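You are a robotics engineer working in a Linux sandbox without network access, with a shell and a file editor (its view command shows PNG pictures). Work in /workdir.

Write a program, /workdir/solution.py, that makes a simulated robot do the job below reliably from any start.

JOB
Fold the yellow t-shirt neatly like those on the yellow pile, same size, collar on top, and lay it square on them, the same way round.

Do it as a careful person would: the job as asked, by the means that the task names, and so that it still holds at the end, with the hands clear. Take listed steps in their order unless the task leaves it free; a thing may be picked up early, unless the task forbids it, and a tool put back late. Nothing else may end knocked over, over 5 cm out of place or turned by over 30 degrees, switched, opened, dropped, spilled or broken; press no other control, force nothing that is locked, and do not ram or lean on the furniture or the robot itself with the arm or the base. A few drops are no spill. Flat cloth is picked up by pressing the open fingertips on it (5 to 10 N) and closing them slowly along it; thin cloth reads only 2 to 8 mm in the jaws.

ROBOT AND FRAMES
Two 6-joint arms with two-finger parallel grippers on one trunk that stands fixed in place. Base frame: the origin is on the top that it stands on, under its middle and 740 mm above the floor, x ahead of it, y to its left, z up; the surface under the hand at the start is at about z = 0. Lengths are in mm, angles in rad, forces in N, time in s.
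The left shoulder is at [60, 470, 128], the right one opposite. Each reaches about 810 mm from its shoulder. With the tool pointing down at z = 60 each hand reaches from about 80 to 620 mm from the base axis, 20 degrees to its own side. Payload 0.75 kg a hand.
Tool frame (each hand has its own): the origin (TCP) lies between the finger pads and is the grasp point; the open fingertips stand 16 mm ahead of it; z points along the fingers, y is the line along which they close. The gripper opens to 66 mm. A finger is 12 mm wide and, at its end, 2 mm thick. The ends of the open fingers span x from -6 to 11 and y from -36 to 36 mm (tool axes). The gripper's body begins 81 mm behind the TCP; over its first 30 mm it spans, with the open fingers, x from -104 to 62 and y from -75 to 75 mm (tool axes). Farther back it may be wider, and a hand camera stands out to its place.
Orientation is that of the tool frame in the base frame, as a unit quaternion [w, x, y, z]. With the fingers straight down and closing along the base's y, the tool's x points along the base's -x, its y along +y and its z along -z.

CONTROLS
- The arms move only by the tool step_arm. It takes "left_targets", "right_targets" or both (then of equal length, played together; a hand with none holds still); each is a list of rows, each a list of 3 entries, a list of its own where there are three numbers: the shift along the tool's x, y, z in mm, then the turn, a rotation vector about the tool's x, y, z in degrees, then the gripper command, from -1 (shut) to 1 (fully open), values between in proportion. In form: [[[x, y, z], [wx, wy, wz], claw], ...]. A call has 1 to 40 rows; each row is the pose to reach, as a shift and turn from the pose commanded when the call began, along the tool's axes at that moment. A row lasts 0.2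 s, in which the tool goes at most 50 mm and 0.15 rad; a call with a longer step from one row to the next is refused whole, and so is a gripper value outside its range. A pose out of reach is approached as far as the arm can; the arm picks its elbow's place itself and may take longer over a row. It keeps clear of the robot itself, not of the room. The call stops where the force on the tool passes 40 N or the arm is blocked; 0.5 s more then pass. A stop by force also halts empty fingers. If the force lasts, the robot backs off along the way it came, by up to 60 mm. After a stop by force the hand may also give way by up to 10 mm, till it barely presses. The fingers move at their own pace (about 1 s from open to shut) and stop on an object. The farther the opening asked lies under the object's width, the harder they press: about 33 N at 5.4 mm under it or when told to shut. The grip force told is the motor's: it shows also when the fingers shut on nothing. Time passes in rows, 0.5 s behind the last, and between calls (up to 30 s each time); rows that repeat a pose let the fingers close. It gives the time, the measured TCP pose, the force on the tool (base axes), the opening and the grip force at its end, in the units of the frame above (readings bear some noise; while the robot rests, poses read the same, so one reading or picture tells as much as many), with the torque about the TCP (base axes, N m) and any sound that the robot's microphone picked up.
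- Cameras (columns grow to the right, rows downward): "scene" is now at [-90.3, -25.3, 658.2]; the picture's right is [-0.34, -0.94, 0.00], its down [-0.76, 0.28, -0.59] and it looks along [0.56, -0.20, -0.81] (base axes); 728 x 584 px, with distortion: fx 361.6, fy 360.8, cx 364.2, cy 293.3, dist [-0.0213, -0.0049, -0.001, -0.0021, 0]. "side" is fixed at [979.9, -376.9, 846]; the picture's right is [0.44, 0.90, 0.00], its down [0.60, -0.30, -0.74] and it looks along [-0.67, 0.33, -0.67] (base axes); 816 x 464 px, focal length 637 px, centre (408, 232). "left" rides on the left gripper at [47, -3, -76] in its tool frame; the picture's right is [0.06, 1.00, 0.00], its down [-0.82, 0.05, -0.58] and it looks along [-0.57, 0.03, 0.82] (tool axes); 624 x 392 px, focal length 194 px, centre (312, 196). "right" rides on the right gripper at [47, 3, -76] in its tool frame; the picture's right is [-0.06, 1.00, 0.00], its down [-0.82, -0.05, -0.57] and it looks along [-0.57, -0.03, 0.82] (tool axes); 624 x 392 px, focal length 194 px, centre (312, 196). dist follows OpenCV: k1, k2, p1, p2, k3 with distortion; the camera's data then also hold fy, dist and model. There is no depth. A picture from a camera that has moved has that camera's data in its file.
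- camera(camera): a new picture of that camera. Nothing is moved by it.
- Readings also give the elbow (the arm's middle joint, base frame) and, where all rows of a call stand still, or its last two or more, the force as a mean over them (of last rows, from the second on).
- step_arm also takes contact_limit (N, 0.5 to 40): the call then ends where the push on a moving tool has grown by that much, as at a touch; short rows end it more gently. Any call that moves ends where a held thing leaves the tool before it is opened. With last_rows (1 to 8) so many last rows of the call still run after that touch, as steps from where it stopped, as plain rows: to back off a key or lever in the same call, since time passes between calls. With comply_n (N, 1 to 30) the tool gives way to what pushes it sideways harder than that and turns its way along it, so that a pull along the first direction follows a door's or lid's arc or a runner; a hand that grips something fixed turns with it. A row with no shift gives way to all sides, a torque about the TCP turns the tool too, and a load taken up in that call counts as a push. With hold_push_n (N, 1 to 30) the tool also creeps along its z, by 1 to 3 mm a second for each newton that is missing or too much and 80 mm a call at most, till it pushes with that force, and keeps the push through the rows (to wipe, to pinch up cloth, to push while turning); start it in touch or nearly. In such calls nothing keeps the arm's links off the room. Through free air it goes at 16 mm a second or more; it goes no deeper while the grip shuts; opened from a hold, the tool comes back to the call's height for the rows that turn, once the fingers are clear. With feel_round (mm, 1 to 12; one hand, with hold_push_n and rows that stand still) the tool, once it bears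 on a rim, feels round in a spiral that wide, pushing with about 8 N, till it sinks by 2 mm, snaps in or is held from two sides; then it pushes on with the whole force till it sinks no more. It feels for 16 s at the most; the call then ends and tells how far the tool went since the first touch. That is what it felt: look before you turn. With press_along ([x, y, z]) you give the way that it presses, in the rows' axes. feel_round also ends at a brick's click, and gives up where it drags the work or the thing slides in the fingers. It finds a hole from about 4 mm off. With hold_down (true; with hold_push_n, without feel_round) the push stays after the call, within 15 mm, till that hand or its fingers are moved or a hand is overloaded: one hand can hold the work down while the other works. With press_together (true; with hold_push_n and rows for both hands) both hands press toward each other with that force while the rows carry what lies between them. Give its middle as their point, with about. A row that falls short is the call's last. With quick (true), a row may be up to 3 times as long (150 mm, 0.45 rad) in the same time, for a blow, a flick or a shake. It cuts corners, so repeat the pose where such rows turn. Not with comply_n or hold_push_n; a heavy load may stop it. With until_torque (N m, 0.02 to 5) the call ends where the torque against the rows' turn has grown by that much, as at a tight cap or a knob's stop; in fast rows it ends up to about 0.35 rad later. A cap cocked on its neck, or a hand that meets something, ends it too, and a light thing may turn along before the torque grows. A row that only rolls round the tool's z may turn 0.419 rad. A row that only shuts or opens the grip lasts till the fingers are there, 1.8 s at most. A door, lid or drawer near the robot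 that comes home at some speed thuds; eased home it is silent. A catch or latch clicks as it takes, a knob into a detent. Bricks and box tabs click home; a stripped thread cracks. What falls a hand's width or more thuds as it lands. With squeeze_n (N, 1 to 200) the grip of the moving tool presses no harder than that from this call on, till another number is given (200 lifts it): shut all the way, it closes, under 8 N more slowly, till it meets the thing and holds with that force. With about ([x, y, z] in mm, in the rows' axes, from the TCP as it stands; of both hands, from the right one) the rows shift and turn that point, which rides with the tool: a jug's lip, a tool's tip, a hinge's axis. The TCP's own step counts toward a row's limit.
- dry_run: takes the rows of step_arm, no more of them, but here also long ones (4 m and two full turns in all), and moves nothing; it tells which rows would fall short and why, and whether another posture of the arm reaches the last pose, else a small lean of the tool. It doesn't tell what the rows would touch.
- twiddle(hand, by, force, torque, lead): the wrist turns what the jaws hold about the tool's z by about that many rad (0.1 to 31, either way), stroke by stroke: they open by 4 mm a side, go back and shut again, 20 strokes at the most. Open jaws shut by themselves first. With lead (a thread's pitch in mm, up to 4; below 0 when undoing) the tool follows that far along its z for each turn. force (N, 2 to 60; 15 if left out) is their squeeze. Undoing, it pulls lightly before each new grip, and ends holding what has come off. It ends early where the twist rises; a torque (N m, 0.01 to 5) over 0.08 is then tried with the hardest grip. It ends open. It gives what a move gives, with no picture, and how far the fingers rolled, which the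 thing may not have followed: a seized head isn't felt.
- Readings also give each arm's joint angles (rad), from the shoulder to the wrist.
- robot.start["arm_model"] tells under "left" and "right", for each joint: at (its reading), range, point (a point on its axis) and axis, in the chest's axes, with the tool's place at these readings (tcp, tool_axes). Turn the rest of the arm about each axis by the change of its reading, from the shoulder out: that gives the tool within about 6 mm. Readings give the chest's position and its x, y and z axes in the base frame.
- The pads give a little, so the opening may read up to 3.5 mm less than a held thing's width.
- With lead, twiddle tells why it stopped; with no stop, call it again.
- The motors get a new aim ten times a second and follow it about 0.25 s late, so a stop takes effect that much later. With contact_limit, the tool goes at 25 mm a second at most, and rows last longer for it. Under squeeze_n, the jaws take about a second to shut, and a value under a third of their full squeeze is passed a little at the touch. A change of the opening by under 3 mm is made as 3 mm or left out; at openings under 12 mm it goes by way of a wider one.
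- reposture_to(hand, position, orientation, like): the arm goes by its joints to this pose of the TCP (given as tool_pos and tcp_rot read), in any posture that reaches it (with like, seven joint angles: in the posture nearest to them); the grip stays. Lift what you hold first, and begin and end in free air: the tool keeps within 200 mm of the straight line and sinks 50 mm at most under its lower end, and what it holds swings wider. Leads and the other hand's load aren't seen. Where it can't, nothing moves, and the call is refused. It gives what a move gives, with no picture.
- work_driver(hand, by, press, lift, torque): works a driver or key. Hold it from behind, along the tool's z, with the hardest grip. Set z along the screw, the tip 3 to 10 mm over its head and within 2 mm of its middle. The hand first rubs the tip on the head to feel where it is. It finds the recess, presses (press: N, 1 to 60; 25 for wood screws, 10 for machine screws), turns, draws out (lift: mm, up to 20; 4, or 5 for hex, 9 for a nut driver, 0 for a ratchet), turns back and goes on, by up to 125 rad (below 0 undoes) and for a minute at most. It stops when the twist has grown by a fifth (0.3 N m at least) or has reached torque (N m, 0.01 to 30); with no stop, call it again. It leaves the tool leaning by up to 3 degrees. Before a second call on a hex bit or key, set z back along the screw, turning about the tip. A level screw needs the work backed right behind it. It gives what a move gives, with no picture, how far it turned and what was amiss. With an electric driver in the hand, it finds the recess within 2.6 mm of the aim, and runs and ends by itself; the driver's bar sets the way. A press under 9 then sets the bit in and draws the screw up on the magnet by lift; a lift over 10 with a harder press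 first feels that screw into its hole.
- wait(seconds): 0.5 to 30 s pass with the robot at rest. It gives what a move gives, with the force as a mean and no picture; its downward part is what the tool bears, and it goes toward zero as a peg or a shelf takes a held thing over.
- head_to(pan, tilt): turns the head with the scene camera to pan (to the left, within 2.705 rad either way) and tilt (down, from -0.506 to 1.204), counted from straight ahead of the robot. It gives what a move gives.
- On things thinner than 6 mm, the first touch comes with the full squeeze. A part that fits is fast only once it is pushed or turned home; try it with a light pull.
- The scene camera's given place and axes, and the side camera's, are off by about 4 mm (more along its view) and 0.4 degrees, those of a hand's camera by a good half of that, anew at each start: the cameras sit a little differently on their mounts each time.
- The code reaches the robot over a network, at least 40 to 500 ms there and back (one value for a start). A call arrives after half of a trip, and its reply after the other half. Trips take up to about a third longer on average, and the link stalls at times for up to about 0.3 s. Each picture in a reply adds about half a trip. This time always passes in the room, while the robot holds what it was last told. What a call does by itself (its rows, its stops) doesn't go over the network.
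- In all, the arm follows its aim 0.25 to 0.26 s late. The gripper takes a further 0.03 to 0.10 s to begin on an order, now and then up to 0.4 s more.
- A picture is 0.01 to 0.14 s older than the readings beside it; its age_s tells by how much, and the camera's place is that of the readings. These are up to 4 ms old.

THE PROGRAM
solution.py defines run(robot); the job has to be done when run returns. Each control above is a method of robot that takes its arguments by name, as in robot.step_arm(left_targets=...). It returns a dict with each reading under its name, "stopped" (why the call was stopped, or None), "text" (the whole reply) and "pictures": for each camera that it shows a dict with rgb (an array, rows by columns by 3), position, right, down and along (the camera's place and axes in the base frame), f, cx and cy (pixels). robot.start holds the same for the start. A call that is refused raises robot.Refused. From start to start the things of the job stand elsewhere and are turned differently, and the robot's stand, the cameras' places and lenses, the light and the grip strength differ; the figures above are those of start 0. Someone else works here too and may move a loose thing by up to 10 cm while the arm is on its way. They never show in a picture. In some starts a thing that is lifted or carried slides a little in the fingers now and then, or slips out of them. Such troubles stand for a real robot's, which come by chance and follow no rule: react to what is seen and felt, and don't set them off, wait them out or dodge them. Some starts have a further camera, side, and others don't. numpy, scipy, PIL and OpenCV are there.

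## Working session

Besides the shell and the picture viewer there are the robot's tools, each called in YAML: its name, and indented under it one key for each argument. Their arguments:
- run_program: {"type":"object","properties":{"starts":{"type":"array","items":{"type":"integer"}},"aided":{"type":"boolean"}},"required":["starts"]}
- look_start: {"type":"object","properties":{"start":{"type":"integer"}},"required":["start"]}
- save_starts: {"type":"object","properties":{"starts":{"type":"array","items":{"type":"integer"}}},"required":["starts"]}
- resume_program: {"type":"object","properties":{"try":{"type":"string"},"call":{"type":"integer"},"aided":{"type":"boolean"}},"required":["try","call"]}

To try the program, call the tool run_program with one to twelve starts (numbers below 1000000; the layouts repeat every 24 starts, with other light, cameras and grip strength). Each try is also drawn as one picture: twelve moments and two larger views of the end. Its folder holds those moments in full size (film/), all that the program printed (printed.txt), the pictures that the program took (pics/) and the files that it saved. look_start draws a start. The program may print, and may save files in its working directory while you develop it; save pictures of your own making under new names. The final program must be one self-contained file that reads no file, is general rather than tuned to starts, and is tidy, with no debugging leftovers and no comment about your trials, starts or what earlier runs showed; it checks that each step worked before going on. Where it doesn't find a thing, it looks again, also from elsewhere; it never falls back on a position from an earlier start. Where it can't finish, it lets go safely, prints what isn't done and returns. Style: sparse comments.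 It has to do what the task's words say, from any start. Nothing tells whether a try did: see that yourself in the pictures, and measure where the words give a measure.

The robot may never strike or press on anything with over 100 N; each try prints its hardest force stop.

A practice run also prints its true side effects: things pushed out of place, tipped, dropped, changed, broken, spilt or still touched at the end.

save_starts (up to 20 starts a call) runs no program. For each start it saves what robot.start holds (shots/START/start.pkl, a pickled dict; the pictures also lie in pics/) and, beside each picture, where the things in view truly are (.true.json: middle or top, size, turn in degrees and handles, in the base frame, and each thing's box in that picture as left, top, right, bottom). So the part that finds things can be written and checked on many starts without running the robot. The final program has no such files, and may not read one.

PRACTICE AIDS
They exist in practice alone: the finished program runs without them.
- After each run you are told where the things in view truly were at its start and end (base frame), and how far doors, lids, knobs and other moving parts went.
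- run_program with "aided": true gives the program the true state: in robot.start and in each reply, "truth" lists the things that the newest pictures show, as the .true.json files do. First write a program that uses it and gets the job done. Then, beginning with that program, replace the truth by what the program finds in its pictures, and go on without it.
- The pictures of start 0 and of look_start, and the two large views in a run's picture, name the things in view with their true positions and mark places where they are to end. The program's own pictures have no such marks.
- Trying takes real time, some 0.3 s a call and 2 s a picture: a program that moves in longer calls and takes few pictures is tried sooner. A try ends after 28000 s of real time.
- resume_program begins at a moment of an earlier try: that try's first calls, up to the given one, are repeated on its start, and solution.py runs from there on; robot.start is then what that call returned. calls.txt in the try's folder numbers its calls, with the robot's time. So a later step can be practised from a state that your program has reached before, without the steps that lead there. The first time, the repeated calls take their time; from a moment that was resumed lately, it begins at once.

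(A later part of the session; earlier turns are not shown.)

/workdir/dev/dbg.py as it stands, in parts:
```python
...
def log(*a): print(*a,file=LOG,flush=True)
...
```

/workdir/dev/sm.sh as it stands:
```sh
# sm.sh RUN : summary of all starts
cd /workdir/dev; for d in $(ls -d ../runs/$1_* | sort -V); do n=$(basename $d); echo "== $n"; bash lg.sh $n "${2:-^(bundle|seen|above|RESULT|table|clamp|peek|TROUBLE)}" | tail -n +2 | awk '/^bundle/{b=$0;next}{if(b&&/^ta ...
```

run_program:
  starts: [24,25,26,27,28,5,30,31,32,33,34,35]
  aided: true

```text
start 24: the program ran to its end; ended at 179 s after 117 calls; force stops 0; side effects: none; picture: runs/042_start24/film.png
truly, at the start (base frame, mm): yellow t-shirt middle [401.0, -83.0, 2.0], its own corners (two of the hem, then the upper outer ends) [[197.0, 116.0, 2.0], [147.0, -213.0, 2.0], [477.0, -350.0, 3.0], [552.0, 149.0, 3.0]], the middle of its top edge [602.0, -113.0, 2.0], 100% lying open; folded yellow t-shirt middle [350.0, 330.0, 31.0], turned -87.0 degrees; folded yellow t-shirt middle [363.0, 324.0, 10.0], turned -89.0 degrees; wooden chest middle [324.0, -455.0, 39.0], turned -90.0 degrees; wooden foot middle [239.0, -510.0, 17.0], turned -90.0 degrees
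truly, at the end (base frame, mm): yellow t-shirt middle [350.0, 338.0, 56.0], its own corners (two of the hem, then the upper outer ends) [[425.0, 350.0, 43.0], [430.0, 328.0, 43.0], [389.0, 376.0, 52.0], [379.0, 288.0, 42.0]], the middle of its top edge [466.0, 341.0, 42.0], 26% lying open; folded yellow t-shirt middle [350.0, 330.0, 31.0], turned -87.0 degrees; folded yellow t-shirt middle [363.0, 324.0, 10.0], turned -89.0 degrees; wooden chest middle [324.0, -455.0, 39.0], turned -90.0 degrees; wooden foot middle [239.0, -510.0, 17.0], turned -90.0 degrees; wooden pelvis middle [325.0, -560.0, 27.0], turned -90.0 degrees; wooden foot middle [239.0, -570.0, 17.0], turned -90.0 degrees
The shirt lies folded on the pile.

start 25: the program ran to its end; ended at 197 s after 117 calls; force stops 0; side effects: none; picture: runs/042_start25/film.png
truly, at the start (base frame, mm): yellow t-shirt middle [373.0, -88.0, 2.0], its own corners (two of the hem, then the upper outer ends) [[146.0, 84.0, 2.0], [137.0, -248.0, 2.0], [481.0, -343.0, 3.0], [494.0, 161.0, 3.0]], the middle of its top edge [576.0, -93.0, 2.0], 100% lying open; folded yellow t-shirt middle [249.0, 242.0, 31.0], turned -76.0 degrees; folded yellow t-shirt middle [263.0, 243.0, 10.0], turned -79.0 degrees; wooden chest middle [324.0, -455.0, 39.0], turned -90.0 degrees; wooden foot middle [239.0, -510.0, 17.0], turned -90.0 degrees; wooden pelvis middle [325.0, -560.0, 27.0], turned -90.0 degrees; wooden foot middle [239.0, -570.0, 17.0], turned -90.0 degrees
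truly, at the end (base frame, mm): yellow t-shirt middle [244.0, 246.0, 57.0], its own corners (two of the hem, then the upper outer ends) [[304.0, 273.0, 43.0], [337.0, 239.0, 53.0], [272.0, 305.0, 63.0], [262.0, 204.0, 43.0]], the middle of its top edge [358.0, 273.0, 43.0], 26% lying open; folded yellow t-shirt middle [249.0, 242.0, 31.0], turned -76.0 degrees; folded yellow t-shirt middle [263.0, 243.0, 10.0], turned -79.0 degrees; wooden chest middle [324.0, -455.0, 39.0], turned -90.0 degrees; wooden foot middle [239.0, -510.0, 17.0], turned -90.0 degrees; wooden pelvis middle [325.0, -560.0, 27.0], turned -90.0 degrees; wooden foot middle [239.0, -570.0, 17.0], turned -90.0 degrees
The shirt lies folded on the pile.

start 26: the program ran to its end; ended at 202 s after 119 calls; force stops 0; side effects: none; picture: runs/042_start26/film.png
truly, at the start (base frame, mm): yellow t-shirt middle [458.0, -56.0, 2.0], its own corners (two of the hem, then the upper outer ends) [[250.0, 139.0, 2.0], [207.0, -191.0, 2.0], [540.0, -321.0, 3.0], [605.0, 178.0, 3.0]], the middle of its top edge [657.0, -81.0, 4.0], 100% lying open; folded yellow t-shirt middle [215.0, 247.0, 31.0], turned -67.0 degrees; folded yellow t-shirt middle [228.0, 243.0, 10.0], turned -69.0 degrees; wooden chest middle [324.0, -455.0, 39.0], turned -90.0 degrees; wooden foot middle [239.0, -510.0, 17.0], turned -90.0 degrees
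truly, at the end (base frame, mm): yellow t-shirt middle [212.0, 244.0, 56.0], its own corners (two of the hem, then the upper outer ends) [[270.0, 281.0, 43.0], [309.0, 251.0, 45.0], [235.0, 295.0, 61.0], [232.0, 207.0, 43.0]], the middle of its top edge [316.0, 293.0, 43.0], 27% lying open; folded yellow t-shirt middle [215.0, 247.0, 31.0], turned -67.0 degrees; folded yellow t-shirt middle [228.0, 243.0, 10.0], turned -69.0 degrees; wooden chest middle [324.0, -455.0, 39.0], turned -90.0 degrees; wooden foot middle [239.0, -510.0, 17.0], turned -90.0 degrees; wooden pelvis middle [325.0, -560.0, 27.0], turned -90.0 degrees; wooden foot middle [239.0, -570.0, 17.0], turned -90.0 degrees
The shirt lies folded on the pile.

start 27: the program ran to its end; ended at 189 s after 114 calls; force stops 0; side effects: none; picture: runs/042_start27/film.png
truly, at the start (base frame, mm): yellow t-shirt middle [372.0, -66.0, 2.0], its own corners (two of the hem, then the upper outer ends) [[160.0, 125.0, 2.0], [124.0, -206.0, 2.0], [458.0, -329.0, 3.0], [514.0, 173.0, 3.0]], the middle of its top edge [574.0, -88.0, 2.0], 100% lying open; wooden chest middle [324.0, -455.0, 39.0], turned -90.0 degrees; folded yellow t-shirt middle [213.0, 255.0, 31.0], turned -98.0 degrees; folded yellow t-shirt middle [222.0, 239.0, 10.0], turned -100.0 degrees; wooden foot middle [239.0, -510.0, 17.0], turned -90.0 degrees; wooden pelvis middle [325.0, -560.0, 27.0], turned -90.0 degrees; wooden foot middle [239.0, -570.0, 17.0], turned -90.0 degrees
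truly, at the end (base frame, mm): yellow t-shirt middle [217.0, 271.0, 56.0], its own corners (two of the hem, then the upper outer ends) [[292.0, 265.0, 44.0], [306.0, 260.0, 50.0], [253.0, 315.0, 58.0], [224.0, 211.0, 43.0]], the middle of its top edge [319.0, 261.0, 43.0], 24% lying open; folded yellow t-shirt middle [213.0, 255.0, 31.0], turned -98.0 degrees; folded yellow t-shirt middle [222.0, 239.0, 10.0], turned -100.0 degrees; wooden chest middle [324.0, -455.0, 39.0], turned -90.0 degrees; wooden foot middle [239.0, -510.0, 17.0], turned -90.0 degrees; wooden pelvis middle [325.0, -560.0, 27.0], turned -90.0 degrees; wooden foot middle [239.0, -570.0, 17.0], turned -90.0 degrees
The shirt lies folded on the pile.

start 28: the program ran to its end; ended at 191 s after 122 calls; force stops 0; side effects: none; picture: runs/042_start28/film.png
truly, at the start (base frame, mm): yellow t-shirt middle [409.0, -70.0, 2.0], its own corners (two of the hem, then the upper outer ends) [[181.0, 100.0, 2.0], [175.0, -232.0, 2.0], [519.0, -324.0, 3.0], [528.0, 180.0, 3.0]], the middle of its top edge [612.0, -74.0, 2.0], 100% lying open; folded yellow t-shirt middle [283.0, 255.0, 31.0], turned -99.0 degrees; folded yellow t-shirt middle [291.0, 241.0, 10.0], turned -102.0 degrees; wooden chest middle [324.0, -455.0, 39.0], turned -90.0 degrees; wooden foot middle [239.0, -510.0, 17.0], turned -90.0 degrees
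truly, at the end (base frame, mm): yellow t-shirt middle [290.0, 264.0, 59.0], its own corners (two of the hem, then the upper outer ends) [[362.0, 265.0, 43.0], [370.0, 231.0, 49.0], [333.0, 288.0, 61.0], [291.0, 226.0, 43.0]], the middle of its top edge [398.0, 242.0, 43.0], 24% lying open; folded yellow t-shirt middle [283.0, 255.0, 31.0], turned -99.0 degrees; folded yellow t-shirt middle [291.0, 241.0, 10.0], turned -102.0 degrees; wooden chest middle [324.0, -455.0, 39.0], turned -90.0 degrees; wooden foot middle [239.0, -510.0, 17.0], turned -90.0 degrees; wooden pelvis middle [325.0, -560.0, 27.0], turned -90.0 degrees; wooden foot middle [239.0, -570.0, 17.0], turned -90.0 degrees
Stopped: it lies 18 mm and 6 degrees off. Not done: squaring the shirt with the pile.

start 5: the program ran to its end; ended at 196 s after 116 calls; force stops 0; side effects: none; picture: runs/042_start5/film.png
truly, at the start (base frame, mm): yellow t-shirt middle [394.0, -66.0, 2.0], its own corners (two of the hem, then the upper outer ends) [[133.0, 50.0, 2.0], [202.0, -276.0, 2.0], [558.0, -289.0, 3.0], [453.0, 203.0, 3.0]], the middle of its top edge [593.0, -24.0, 2.0], 100% lying open; folded yellow t-shirt middle [222.0, 267.0, 31.0], turned -64.0 degrees; folded yellow t-shirt middle [235.0, 262.0, 10.0], turned -67.0 degrees; wooden chest middle [324.0, -455.0, 39.0], turned -90.0 degrees; wooden foot middle [239.0, -510.0, 17.0], turned -90.0 degrees
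truly, at the end (base frame, mm): yellow t-shirt middle [209.0, 270.0, 59.0], its own corners (two of the hem, then the upper outer ends) [[263.0, 318.0, 43.0], [275.0, 268.0, 43.0], [225.0, 310.0, 62.0], [234.0, 235.0, 43.0]], the middle of its top edge [315.0, 315.0, 43.0], 25% lying open; folded yellow t-shirt middle [222.0, 267.0, 31.0], turned -64.0 degrees; folded yellow t-shirt middle [235.0, 262.0, 10.0], turned -67.0 degrees; wooden chest middle [324.0, -455.0, 39.0], turned -90.0 degrees; wooden foot middle [239.0, -510.0, 17.0], turned -90.0 degrees; wooden pelvis middle [325.0, -560.0, 27.0], turned -90.0 degrees; wooden foot middle [239.0, -570.0, 17.0], turned -90.0 degrees
The shirt lies folded on the pile.

start 30: the program ran to its end; ended at 205 s after 119 calls; force stops 0; side effects: none; picture: runs/042_start30/film.png
truly, at the start (base frame, mm): yellow t-shirt middle [464.0, -102.0, 2.0], its own corners (two of the hem, then the upper outer ends) [[243.0, 77.0, 2.0], [224.0, -255.0, 2.0], [566.0, -359.0, 3.0], [595.0, 140.0, 4.0]], the middle of its top edge [666.0, -111.0, 2.0], 100% lying open; folded yellow t-shirt middle [248.0, 255.0, 31.0], turned -109.0 degrees; folded yellow t-shirt middle [254.0, 246.0, 10.0], turned -112.0 degrees; wooden chest middle [324.0, -455.0, 39.0], turned -90.0 degrees; wooden foot middle [239.0, -510.0, 17.0], turned -90.0 degrees; wooden pelvis middle [325.0, -560.0, 27.0], turned -90.0 degrees; wooden foot middle [239.0, -570.0, 17.0], turned -90.0 degrees
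truly, at the end (base frame, mm): yellow t-shirt middle [244.0, 255.0, 57.0], its own corners (two of the hem, then the upper outer ends) [[305.0, 263.0, 43.0], [312.0, 211.0, 43.0], [289.0, 294.0, 65.0], [241.0, 226.0, 43.0]], the middle of its top edge [356.0, 212.0, 43.0], 28% lying open; folded yellow t-shirt middle [248.0, 255.0, 31.0], turned -109.0 degrees; folded yellow t-shirt middle [254.0, 246.0, 10.0], turned -112.0 degrees; wooden chest middle [324.0, -455.0, 39.0], turned -90.0 degrees; wooden foot middle [239.0, -510.0, 17.0], turned -90.0 degrees; wooden pelvis middle [325.0, -560.0, 27.0], turned -90.0 degrees; wooden foot middle [239.0, -570.0, 17.0], turned -90.0 degrees
The shirt lies folded on the pile.

start 31: the program ran to its end; ended at 176 s after 113 calls; force stops 0; side effects: none; picture: runs/042_start31/film.png
truly, at the start (base frame, mm): yellow t-shirt middle [445.0, -106.0, 2.0], its own corners (two of the hem, then the upper outer ends) [[203.0, 45.0, 2.0], [225.0, -288.0, 3.0], [574.0, -350.0, 2.0], [543.0, 153.0, 4.0]], the middle of its top edge [647.0, -93.0, 2.0], 100% lying open; wooden chest middle [324.0, -455.0, 39.0], turned -90.0 degrees; wooden pelvis middle [325.0, -560.0, 27.0], turned -90.0 degrees; wooden foot middle [239.0, -510.0, 17.0], turned -90.0 degrees; wooden foot middle [239.0, -570.0, 17.0], turned -90.0 degrees; folded yellow t-shirt middle [244.0, 300.0, 31.0], turned -101.0 degrees; folded yellow t-shirt middle [246.0, 293.0, 10.0], turned -102.0 degrees; figure plinth middle [295.0, -690.0, 15.0], turned -90.0 degrees; leaflet middle [588.0, -730.0, 133.0], turned -90.0 degrees; wooden thigh middle [354.0, -815.0, 51.0], turned -90.0 degrees; wooden head middle [294.0, -815.0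, 32.0], turned -90.0 degrees; wooden upper arm middle [227.0, -820.0, 13.0], turned -90.0 degrees; wooden shin middle [294.0, -868.0, 47.0], turned -90.0 degrees
truly, at the end (base frame, mm): yellow t-shirt middle [241.0, 306.0, 55.0], its own corners (two of the hem, then the upper outer ends) [[320.0, 295.0, 43.0], [320.0, 269.0, 43.0], [267.0, 351.0, 61.0], [260.0, 264.0, 43.0]], the middle of its top edge [351.0, 276.0, 43.0], 26% lying open; folded yellow t-shirt middle [244.0, 300.0, 31.0], turned -101.0 degrees; folded yellow t-shirt middle [246.0, 293.0, 10.0], turned -102.0 degrees; wooden chest middle [324.0, -455.0, 39.0], turned -90.0 degrees; wooden foot middle [239.0, -510.0, 17.0], turned -90.0 degrees; wooden pelvis middle [325.0, -560.0, 27.0], turned -90.0 degrees; wooden foot middle [239.0, -570.0, 17.0], turned -90.0 degrees
The shirt lies folded on the pile.

start 32: the program ran to its end; ended at 186 s after 119 calls; force stops 0; side effects: none; picture: runs/042_start32/film.png
truly, at the start (base frame, mm): yellow t-shirt middle [415.0, -51.0, 2.0], its own corners (two of the hem, then the upper outer ends) [[199.0, 135.0, 2.0], [170.0, -196.0, 2.0], [508.0, -312.0, 3.0], [554.0, 188.0, 3.0]], the middle of its top edge [616.0, -67.0, 2.0], 100% lying open; folded yellow t-shirt middle [331.0, 404.0, 31.0], turned -64.0 degrees; folded yellow t-shirt middle [343.0, 399.0, 10.0], turned -67.0 degrees; wooden chest middle [274.0, -405.0, 39.0], turned -90.0 degrees; wooden foot middle [189.0, -460.0, 17.0], turned -90.0 degrees; wooden pelvis middle [275.0, -510.0, 27.0], turned -90.0 degrees
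truly, at the end (base frame, mm): yellow t-shirt middle [323.0, 405.0, 55.0], its own corners (two of the hem, then the upper outer ends) [[385.0, 459.0, 43.0], [397.0, 410.0, 52.0], [337.0, 440.0, 51.0], [365.0, 382.0, 42.0]], the middle of its top edge [428.0, 455.0, 43.0], 28% lying open; folded yellow t-shirt middle [330.0, 406.0, 31.0], turned -63.0 degrees; folded yellow t-shirt middle [343.0, 400.0, 10.0], turned -66.0 degrees; wooden chest middle [274.0, -405.0, 39.0], turned -90.0 degrees; wooden foot middle [189.0, -460.0, 17.0], turned -90.0 degrees; wooden pelvis middle [275.0, -510.0, 27.0], turned -90.0 degrees; wooden foot middle [189.0, -520.0, 17.0], turned -90.0 degrees
The shirt lies folded on the pile.

start 33: the program ran to its end; ended at 199 s after 117 calls; force stops 0; side effects: none; picture: runs/042_start33/film.png
truly, at the start (base frame, mm): yellow t-shirt middle [371.0, 128.0, 2.0], its own corners (two of the hem, then the upper outer ends) [[178.0, 337.0, 2.0], [111.0, 11.0, 2.0], [433.0, -142.0, 3.0], [534.0, 352.0, 3.0]], the middle of its top edge [570.0, 87.0, 2.0], 100% lying open; wooden chest middle [274.0, -255.0, 39.0], turned -90.0 degrees; wooden foot middle [189.0, -310.0, 17.0], turned -90.0 degrees; folded yellow t-shirt middle [344.0, 579.0, 31.0], turned -88.0 degrees; wooden pelvis middle [275.0, -360.0, 27.0], turned -90.0 degrees; folded yellow t-shirt middle [355.0, 572.0, 10.0], turned -91.0 degrees; wooden foot middle [189.0, -370.0, 17.0], turned -90.0 degrees
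truly, at the end (base frame, mm): yellow t-shirt middle [343.0, 576.0, 56.0], its own corners (two of the hem, then the upper outer ends) [[415.0, 584.0, 43.0], [428.0, 541.0, 45.0], [370.0, 614.0, 53.0], [351.0, 545.0, 43.0]], the middle of its top edge [461.0, 573.0, 42.0], 27% lying open; folded yellow t-shirt middle [344.0, 579.0, 31.0], turned -88.0 degrees; folded yellow t-shirt middle [355.0, 572.0, 10.0], turned -91.0 degrees; wooden chest middle [274.0, -255.0, 39.0], turned -90.0 degrees; wooden pelvis middle [275.0, -360.0, 27.0], turned -90.0 degrees; wooden foot middle [189.0, -310.0, 17.0], turned -90.0 degrees; wooden foot middle [189.0, -370.0, 17.0], turned -90.0 degrees; figure plinth middle [245.0, -490.0, 15.0], turned -90.0 degrees; leaflet middle [538.0, -530.0, 133.0], turned -90.0 degrees; wooden thigh middle [304.0, -615.0, 51.0], turned -90.0 degrees; wooden head middle [244.0, -615.0, 32.0], turned -90.0 degrees
The shirt lies folded on the pile.

start 34: the program ran to its end; ended at 213 s after 115 calls; force stops 0; side effects: none; picture: runs/042_start34/film.png
truly, at the start (base frame, mm): yellow t-shirt middle [385.0, 123.0, 2.0], its own corners (two of the hem, then the upper outer ends) [[116.0, 217.0, 2.0], [210.0, -102.0, 2.0], [566.0, -87.0, 3.0], [424.0, 397.0, 3.0]], the middle of its top edge [580.0, 180.0, 2.0], 100% lying open; wooden chest middle [274.0, -255.0, 39.0], turned -90.0 degrees; wooden foot middle [189.0, -310.0, 17.0], turned -90.0 degrees; wooden pelvis middle [275.0, -360.0, 27.0], turned -90.0 degrees; folded yellow t-shirt middle [374.0, 592.0, 31.0], turned -86.0 degrees; wooden foot middle [189.0, -370.0, 17.0], turned -90.0 degrees; folded yellow t-shirt middle [388.0, 588.0, 10.0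], turned -88.0 degrees
truly, at the end (base frame, mm): yellow t-shirt middle [376.0, 595.0, 55.0], its own corners (two of the hem, then the upper outer ends) [[450.0, 633.0, 43.0], [457.0, 594.0, 46.0], [405.0, 651.0, 51.0], [395.0, 561.0, 43.0]], the middle of its top edge [489.0, 609.0, 43.0], 27% lying open; folded yellow t-shirt middle [376.0, 597.0, 31.0], turned -86.0 degrees; folded yellow t-shirt middle [389.0, 592.0, 10.0], turned -88.0 degrees; wooden chest middle [274.0, -255.0, 39.0], turned -90.0 degrees; wooden pelvis middle [275.0, -360.0, 27.0], turned -90.0 degrees; wooden foot middle [189.0, -310.0, 17.0], turned -90.0 degrees; wooden foot middle [189.0, -370.0, 17.0], turned -90.0 degrees; figure plinth middle [245.0, -490.0, 15.0], turned -90.0 degrees; leaflet middle [538.0, -530.0, 133.0], turned -90.0 degrees; wooden thigh middle [304.0, -615.0, 51.0], turned -90.0 degrees; wooden head middle [244.0, -615.0, 32.0], turned -90.0 degrees
The shirt lies folded on the pile.

start 35: the program ran to its end; ended at 187 s after 117 calls; force stops 0; side effects: none; picture: runs/042_start35/film.png
truly, at the start (base frame, mm): yellow t-shirt middle [379.0, 15.0, 2.0], its own corners (two of the hem, then the upper outer ends) [[139.0, 169.0, 2.0], [157.0, -163.0, 2.0], [506.0, -230.0, 3.0], [481.0, 273.0, 3.0]], the middle of its top edge [582.0, 26.0, 2.0], 100% lying open; folded yellow t-shirt middle [326.0, 432.0, 31.0], turned -82.0 degrees; folded yellow t-shirt middle [339.0, 431.0, 10.0], turned -85.0 degrees; wooden chest middle [324.0, -355.0, 39.0], turned -90.0 degrees; wooden foot middle [239.0, -410.0, 17.0], turned -90.0 degrees
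truly, at the end (base frame, mm): yellow t-shirt middle [328.0, 445.0, 57.0], its own corners (two of the hem, then the upper outer ends) [[402.0, 448.0, 43.0], [412.0, 432.0, 48.0], [359.0, 476.0, 51.0], [347.0, 382.0, 43.0]], the middle of its top edge [442.0, 460.0, 44.0], 24% lying open; folded yellow t-shirt middle [326.0, 433.0, 31.0], turned -82.0 degrees; folded yellow t-shirt middle [340.0, 431.0, 10.0], turned -85.0 degrees; wooden chest middle [324.0, -355.0, 39.0], turned -90.0 degrees; wooden foot middle [239.0, -410.0, 17.0], turned -90.0 degrees; wooden pelvis middle [325.0, -460.0, 27.0], turned -90.0 degrees; wooden foot middle [239.0, -470.0, 17.0], turned -90.0 degrees; figure plinth middle [295.0, -590.0, 15.0], turned -90.0 degrees
Stopped: it lies 19 mm and 6 degrees off. Not done: squaring the shirt with the pile.
```

```bash
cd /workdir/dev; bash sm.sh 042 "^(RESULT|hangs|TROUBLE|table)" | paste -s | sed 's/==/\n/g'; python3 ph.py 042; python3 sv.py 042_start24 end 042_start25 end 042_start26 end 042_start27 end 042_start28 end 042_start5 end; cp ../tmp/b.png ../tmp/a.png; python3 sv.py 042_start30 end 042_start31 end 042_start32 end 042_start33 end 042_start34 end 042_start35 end
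```

```text
 042_start5	table 6.311913294436589	hangs 0.0	RESULT [-2.3 11.2] -1.82691676738742	
 042_start24	table 0.7649862844067812	hangs 28.0	RESULT [6.4 12.9] -4.1279676593104755	
 042_start25	table 0.8070617983399018	hangs 0.0	RESULT [2.4 6.6] -0.7577228943951511	
 042_start26	table -3.007030925411378	hangs 0.0	RESULT [4.4 2.4] -0.62555717410849	
 042_start27	table 3.970865882300796	hangs 0.0	RESULT [7.9 21.7] -0.6636643850255037	
 042_start28	table -4.706744238335176	hangs 0.0	RESULT [10.7 14.3] -6.438287529394691	TROUBLE it lies 18 mm and 6 degrees off	
 042_start30	table -0.712791934299581	hangs 0.0	RESULT [5.1 -2.7] -1.0383640980607147	
 042_start31	table 4.832254855515096	hangs 0.0	RESULT [3.7 8.7] -6.822591339513668	
 042_start32	table -1.1941621628261458	hangs 0.0	RESULT [1. 6.2] 0.5476837332173723	
 042_start33	table 0.7206707499256666	hangs 0.0	RESULT [5.7 0.4] -5.911841381753078	
 042_start34	table 3.659454836241519	hangs 32.0	RESULT [10.9 -0.4] 1.5340613991803353	
 042_start35	table 3.7424023855328095	hangs 56.0	RESULT [9.5 16.2] -5.821064036342626	TROUBLE it lies 19 mm and 6 degrees off
042_start24 W 171.0 R -84.0 slv [38. 36.] [35. 25.] cl [-2.  8.] land [-4, -1, -3] [-1, -1, -5] [-1, 7, -2] top 38.0 38.0
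042_start25 W 170.0 R -83.0 slv [43. 55.] [41. 37.] cl [-1. 10.] land [0, -1, -2] [2, -1, -3] [3, 5, -1] top 42.0 51.0
042_start26 W 177.0 R -90.0 slv [39. 37.] [28. 21.] cl [-4. 16.] land [-2, -4, 0] [-1, 3, 2] top 37.0 41.0
042_start27 W 164.0 R -82.0 slv [26. 44.] [25. 35.] cl [-2.  9.] land [6, 7, -7] [9, 8, -9] [10, 18, 0] top 43.0 40.0
042_start28 W 166.0 R -81.0 slv [35. 38.] [33. 26.] cl [-2. 10.] land [4, 5, -4] [8, 7, -7] [10, 16, -2] top 42.0 55.0
042_start30 W 181.0 R -81.0 slv [32. 49.] [28. 33.] cl [-1. 17.] land [-1, -3, 2] [2, 2, 2] top 34.0 45.0
042_start31 W 177.0 R -82.0 slv [18. 52.] [11. 29.] cl [-2. 13.] land [-4, -7, 2] [0, -5, -2] [1, 1, 0] top 31.0 40.0
042_start32 W 175.0 R -87.0 slv [29. 23.] [21.  8.] cl [-6. 15.] land [-4, -4, 0] [-1, -2, -1] [0, 5, 2] top 38.0 44.0
042_start33 W 175.0 R -84.0 slv [22. 38.] [17. 30.] cl [-3. 11.] land [-6, -10, 1] [0, -8, -2] [1, 0, 3] top 34.0 38.0
042_start34 W 179.0 R -84.0 slv [32. 54.] [26. 33.] cl [-4. 12.] land [2, -12, -3] [6, -10, -4] [9, 1, 3] top 39.0 42.0
042_start35 W 166.0 R -87.0 slv [36. 35.] [32. 20.] cl [-4.  5.] land [-1, -1, 0] [4, -1, -4] [5, 9, -1] top 42.0 47.0
042_start5 W 164.0 R -79.0 slv [28. 38.] [20. 18.] cl [-8. 11.] land [-4, -6, -4] [-2, 4, -4] top 38.0 47.0
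```

View /workdir/tmp/a.png

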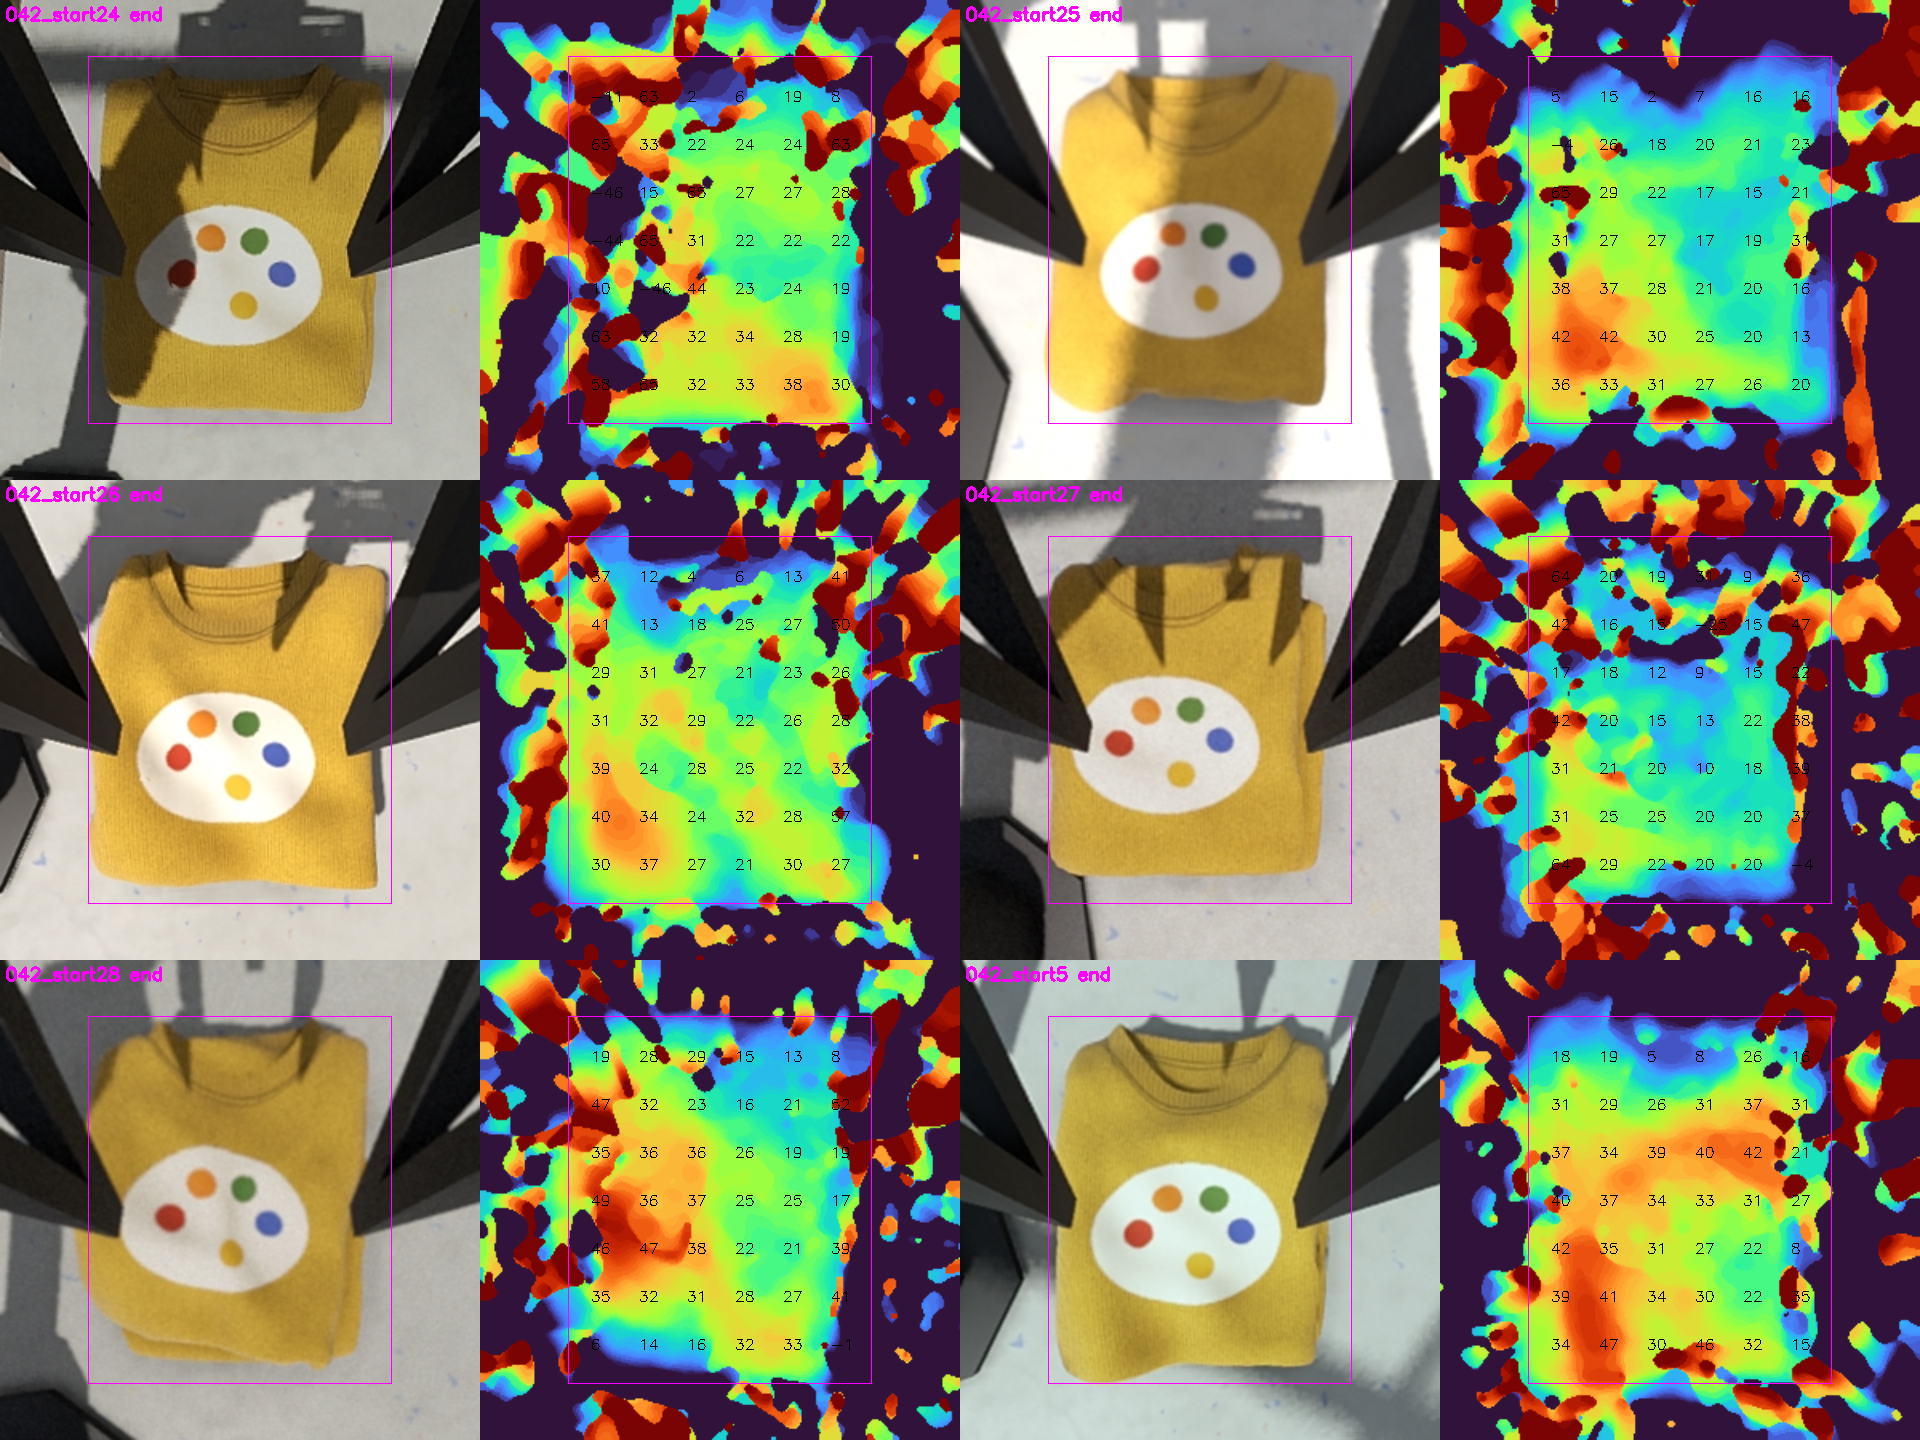

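View /workdir/tmp/b.png

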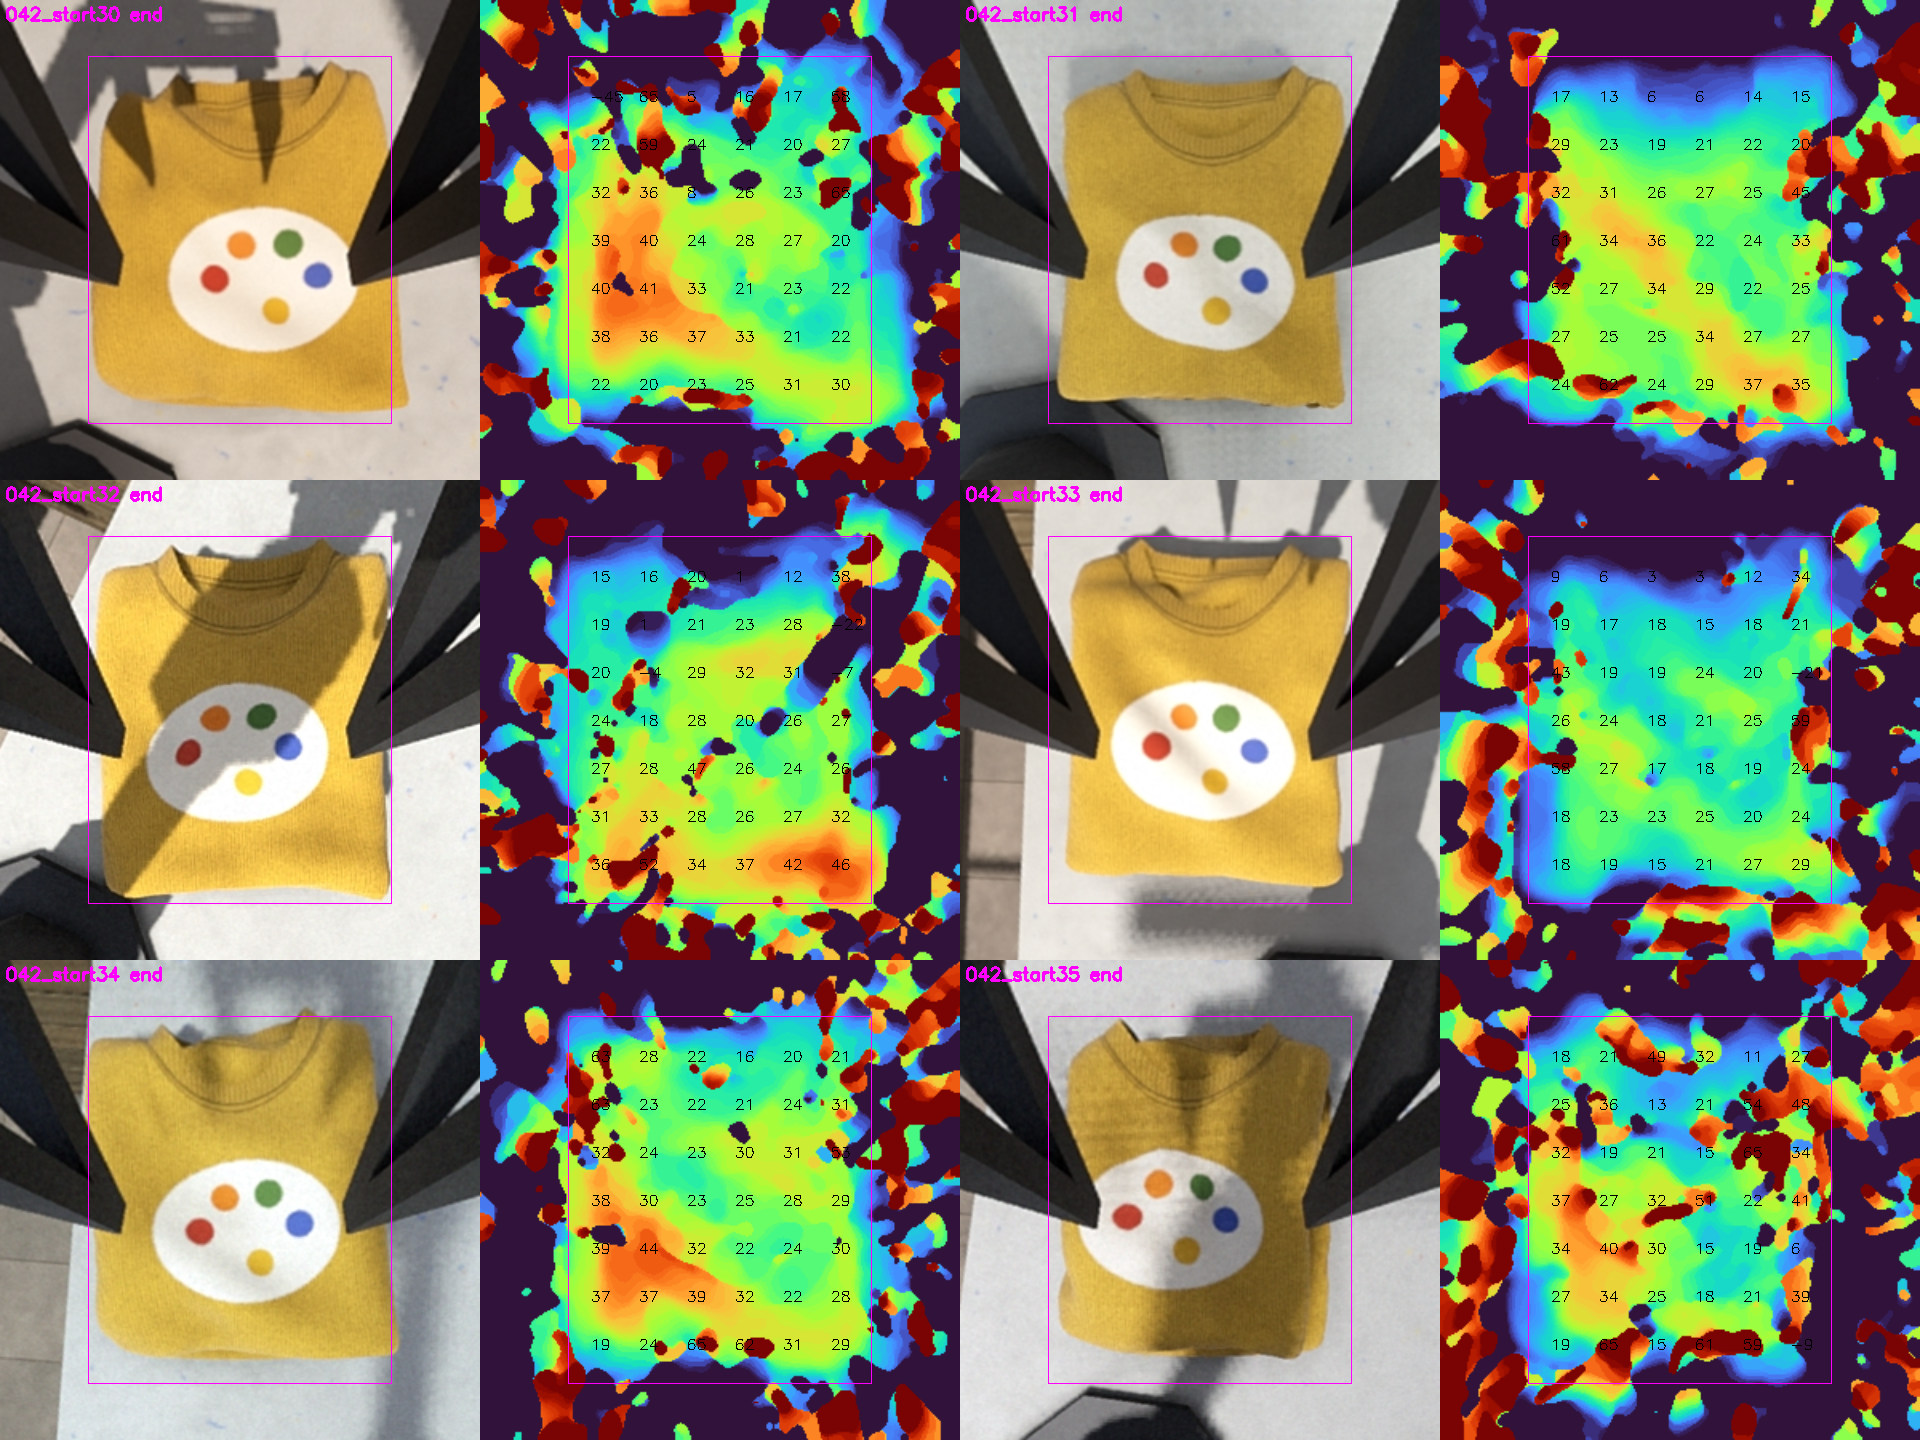

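```bash
cd /workdir/dev; cat > wd.py <<'E'
import sys,re,glob,numpy as np
num=lambda l:np.array(re.findall(r'-?\d+\.?\d*',l),float)
for d in sorted(sum([glob.glob(f'../runs/{a}*') for a in sys.argv[1:]],[])):
    out=[];top=0;ops=[]
    for l in open(d+'/log.txt'):
        if l.strip().startswith('T ['): top=num(l)[17]
        elif l.startswith('fold <'): n=num(l); out.append(f"{n[[6,9,12]].astype(int)}{n[[7,10,13]].astype(int)} z{top:.0f}" if out else f"z{top:.0f}")
        elif l.startswith('bundle'): n=num(l); out.append(f"W{n[4]:.0f} z{top:.0f}")
        elif l.startswith('clamp'): break
    print(d[8:].ljust(12),' | '.join([out[0],out[2],out[4],out[5],out[-1]]))
E
python3 wd.py 038 041 042
```

```text
038_start10  z29 | [-171 -218 -198][96 92 96] z38 | [ -97  -93 -101][95 95 96] z36 | W192 z36 | W189 z36
038_start5   z26 | [-162 -217 -200][87 93 95] z28 | [-94 -92 -94][88 85 81] z35 | W177 z35 | W176 z32
038_start6   z30 | [-168 -212 -202][112  98  90] z35 | [ -95  -92 -100][95 97 90] z36 | W189 z36 | W188 z35
041_start0   z26 | [-164 -217 -195][86 90 96] z29 | [ -97  -94 -100][85 90 94] z36 | W187 z36 | W186 z36
041_start1   z27 | [-164 -209 -201][92 94 93] z31 | [ -96 -100 -108][84 86 81] z36 | W186 z36 | W181 z35
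041_start11  z30 | [-169 -219 -200][90 92 88] z32 | [-107  -99 -102][93 94 92] z29 | W194 z29 | W191 z31
041_start29  z31 | [-168 -225 -206][89 93 91] z33 | [ -96  -95 -106][91 90 84] z32 | W187 z32 | W184 z29
041_start3   z27 | [-165 -229 -198][ 87  96 103] z34 | [ -92  -95 -102][ 88  96 102] z39 | W194 z39 | W192 z37
041_start4   z28 | [-171 -215 -204][90 94 96] z33 | [ -92  -93 -111][95 97 95] z36 | W196 z36 | W191 z37
041_start7   z28 | [-171 -209 -198][83 91 95] z35 | [-102 -106 -108][87 93 98] z36 | W200 z36 | W196 z36
041_start8   z26 | [-167 -219 -201][85 91 93] z33 | [ -96  -96 -103][87 90 90] z33 | W187 z33 | W184 z32
042_start24  z29 | [-168 -213 -204][78 88 92] z29 | [-88 -89 -94][72 82 87] z39 | W175 z39 | W171 z38
042_start25  z33 | [-165 -209 -196][85 91 90] z33 | [-84 -83 -90][80 83 84] z43 | W168 z43 | W170 z42
042_start26  z25 | [-166 -216 -188][88 91 95] z35 | [-96 -94 -95][83 85 88] z41 | W181 z41 | W177 z37
042_start27  z24 | [-168 -217 -199][87 93 93] z28 | [-93 -87 -85][69 78 84] z43 | W166 z43 | W164 z43
042_start28  z27 | [-165 -213 -193][82 88 86] z34 | [-82 -83 -88][79 83 82] z42 | W167 z42 | W166 z42
042_start30  z32 | [-167 -217 -199][94 91 89] z36 | [-91 -83 -89][100  98  94] z35 | W181 z35 | W181 z34
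042_start31  z32 | [-169 -157 -189][92 95 90] z28 | [-87 -82 -87][91 93 95] z33 | W178 z33 | W177 z31
042_start32  z25 | [-166 -222 -185][88 93 98] z34 | [-96 -92 -94][77 85 91] z38 | W179 z38 | W175 z38
042_start33  z26 | [-163 -215 -194][84 93 92] z29 | [-92 -89 -94][85 89 90] z34 | W181 z34 | W175 z34
042_start34  z26 | [-169 -159 -189][89 93 89] z31 | [-90 -87 -94][88 93 91] z40 | W182 z40 | W179 z39
042_start35  z26 | [-166 -213 -204][89 91 90] z32 | [-87 -91 -91][70 74 81] z43 | W167 z43 | W166 z42
042_start5   z22 | [-167 -210 -198][86 91 90] z27 | [-84 -83 -90][80 81 80] z40 | W165 z40 | W164 z38
```

```bash
cd /workdir/dev; cat zm.py both.sh; sed -n 1,60p vis.py; ls ../runs/042_start28 ../runs/042_start28/film; for s in 24 25 26 27 28 5 30 31 32 33 34 35; do echo $s $(ls ../runs/042_start$s/pics | grep -c side.png); done | paste -s
```

```text
# usage: zm.py run cols names: N:x,y,z,r  crop around a base point ; tN:x,y,z,r top view
import sys,glob
from vis import *
d=sorted(glob.glob(f'/workdir/runs/{sys.argv[1]}*'))[0]+'/pics/'
ims=[]; cols=int(sys.argv[2]); W=min(640,1900//cols)
for a in sys.argv[3:]:
    n,*q=a.split(':')
    if q: x,y,z,r=map(float,q[0].split(','))
    c=load(glob.glob(d+f"{int(n.lstrip('t')):03d}_*.png")[0])
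    if n[0]=='t': im=top(c,z,xr=(x-r,x+r),yr=(y-r,y+r),s=2*r/W)
    else:
        p=project(c,[x,y,z]); k=c['f']*r/(np.array([x,y,z])-c['position']).dot(c['along']); s=W/2/k
        im=cv2.warpAffine(c['rgb'],np.array([[s,0,W/2-s*p[0]],[0,s,W*.4-s*p[1]]]),(W,int(W*.8)),flags=cv2.INTER_CUBIC)
    cv2.putText(im,n,(5,im.shape[0]-8),0,.7,(255,0,255),2); ims.append(im)
sheet(ims,cols,'/workdir/tmp/a.png')
# both.sh RUN x,y,z,r : scene crops + stereo map
cd /workdir/dev; python3 sv.py $1 end; python3 zm.py $1 5 $(ls ../runs/$1*/pics | grep ${3:-scene}.png | tail -5 | cut -c1-3 | sed "s/$/:$2/"); python3 -c "
import cv2,numpy as np
a=cv2.imread('/workdir/tmp/a.png');b=cv2.imread('/workdir/tmp/b.png');w=max(a.shape[1],b.shape[1]);cv2.imwrite('/workdir/tmp/a.png',np.vstack([np.pad(i,((0,0),(0,w-i.shape[1]),(0,0))) for i in (a,b)]))"
import numpy as np, cv2, json, pickle
from PIL import Image
def project(c,P):
    P=np.asarray(P,float)-np.asarray(c['position'])
    z=P@np.asarray(c['along']); x=P@np.asarray(c['right'])/z; y=P@np.asarray(c['down'])/z
    if c.get('dist') is not None:
        k1,k2,p1,p2,k3=c['dist']; r=x*x+y*y; g=1+k1*r+k2*r*r+k3*r**3
        x,y=x*g+2*p1*x*y+p2*(r+2*x*x), y*g+p1*(r+2*y*y)+2*p2*x*y
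        x=np.where(r>3,1e3,x)
    x=np.where(z<=0,1e3,x)
    return np.stack([c['cx']+c['f']*x,c['cy']+c.get('fy',c['f'])*y],-1)
def top(c,z=0,xr=(-150,800),yr=(-600,750),s=1.0,grid=True):
    xs=np.arange(xr[1],xr[0],-s); ys=np.arange(yr[1],yr[0],-s)
    X,Y=np.meshgrid(xs,ys,indexing='ij')
    uv=project(c,np.stack([X,Y,np.full_like(X,z)],-1)).astype(np.float32)
    im=cv2.remap(c['rgb'],uv[...,0]-.5,uv[...,1]-.5,cv2.INTER_CUBIC)
    if grid:
        for x in range(-200,900,100):
            for y in range(-700,900,100):
                p=(int((yr[1]-y)/s),int((xr[1]-x)/s)); cv2.drawMarker(im,p,(255,0,0),cv2.MARKER_CROSS,7,1)
            cv2.putText(im,str(x),(2,int((xr[1]-x)/s)),0,.4,(255,0,0),1)
        for y in range(-700,900,100): cv2.putText(im,str(y),(int((yr[1]-y)/s),12),0,.4,(255,0,0),1)
    return im
def load(p):
    c=json.load(open(p[:-4]+'.json')); c['rgb']=np.array(Image.open(p).convert('RGB')); return c
def start(s): return pickle.load(open(f'/workdir/shots/{s}/start.pkl','rb'))
def sheet(ims,cols,path,w=None):
    if w: ims=[cv2.resize(i,(w,int(i.shape[0]*w/i.shape[1])),interpolation=cv2.INTER_AREA) for i in ims]
    H=max(i.shape[0] for i in ims); W=max(i.shape[1] for i in ims); rows=-(-len(ims)//cols)
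    o=np.zeros((rows*H,cols*W,3),np.uint8)
    for k,i in enumerate(ims): o[k//cols*H:k//cols*H+i.shape[0],k%cols*W:k%cols*W+i.shape[1]]=i
    Image.fromarray(o).save(path)
../runs/042_start28:
calls.txt
film
film.png
hover.txt
log.txt
pics
printed.txt
solution.py
sv_end.pkl
view01.pkl
view02.pkl
view03.pkl
view04.pkl
view05.pkl
view06.pkl
view07.pkl
view08.pkl
view09.pkl
view10.pkl
view11.pkl
view12.pkl
view13.pkl
view14.pkl
view15.pkl
view16.pkl
view17.pkl
view18.pkl

../runs/042_start28/film:
00_0s.png
01_19s.png
02_32s.png
03_54s.png
04_73s.png
05_83s.png
06_108s.png
07_114s.png
08_130s.png
09_157s.png
10_164s.png
11_191s.png
24 5	25 5	26 5	27 5	28 5	5 5	30 5	31 5	32 5	33 5	34 5	35 5
```

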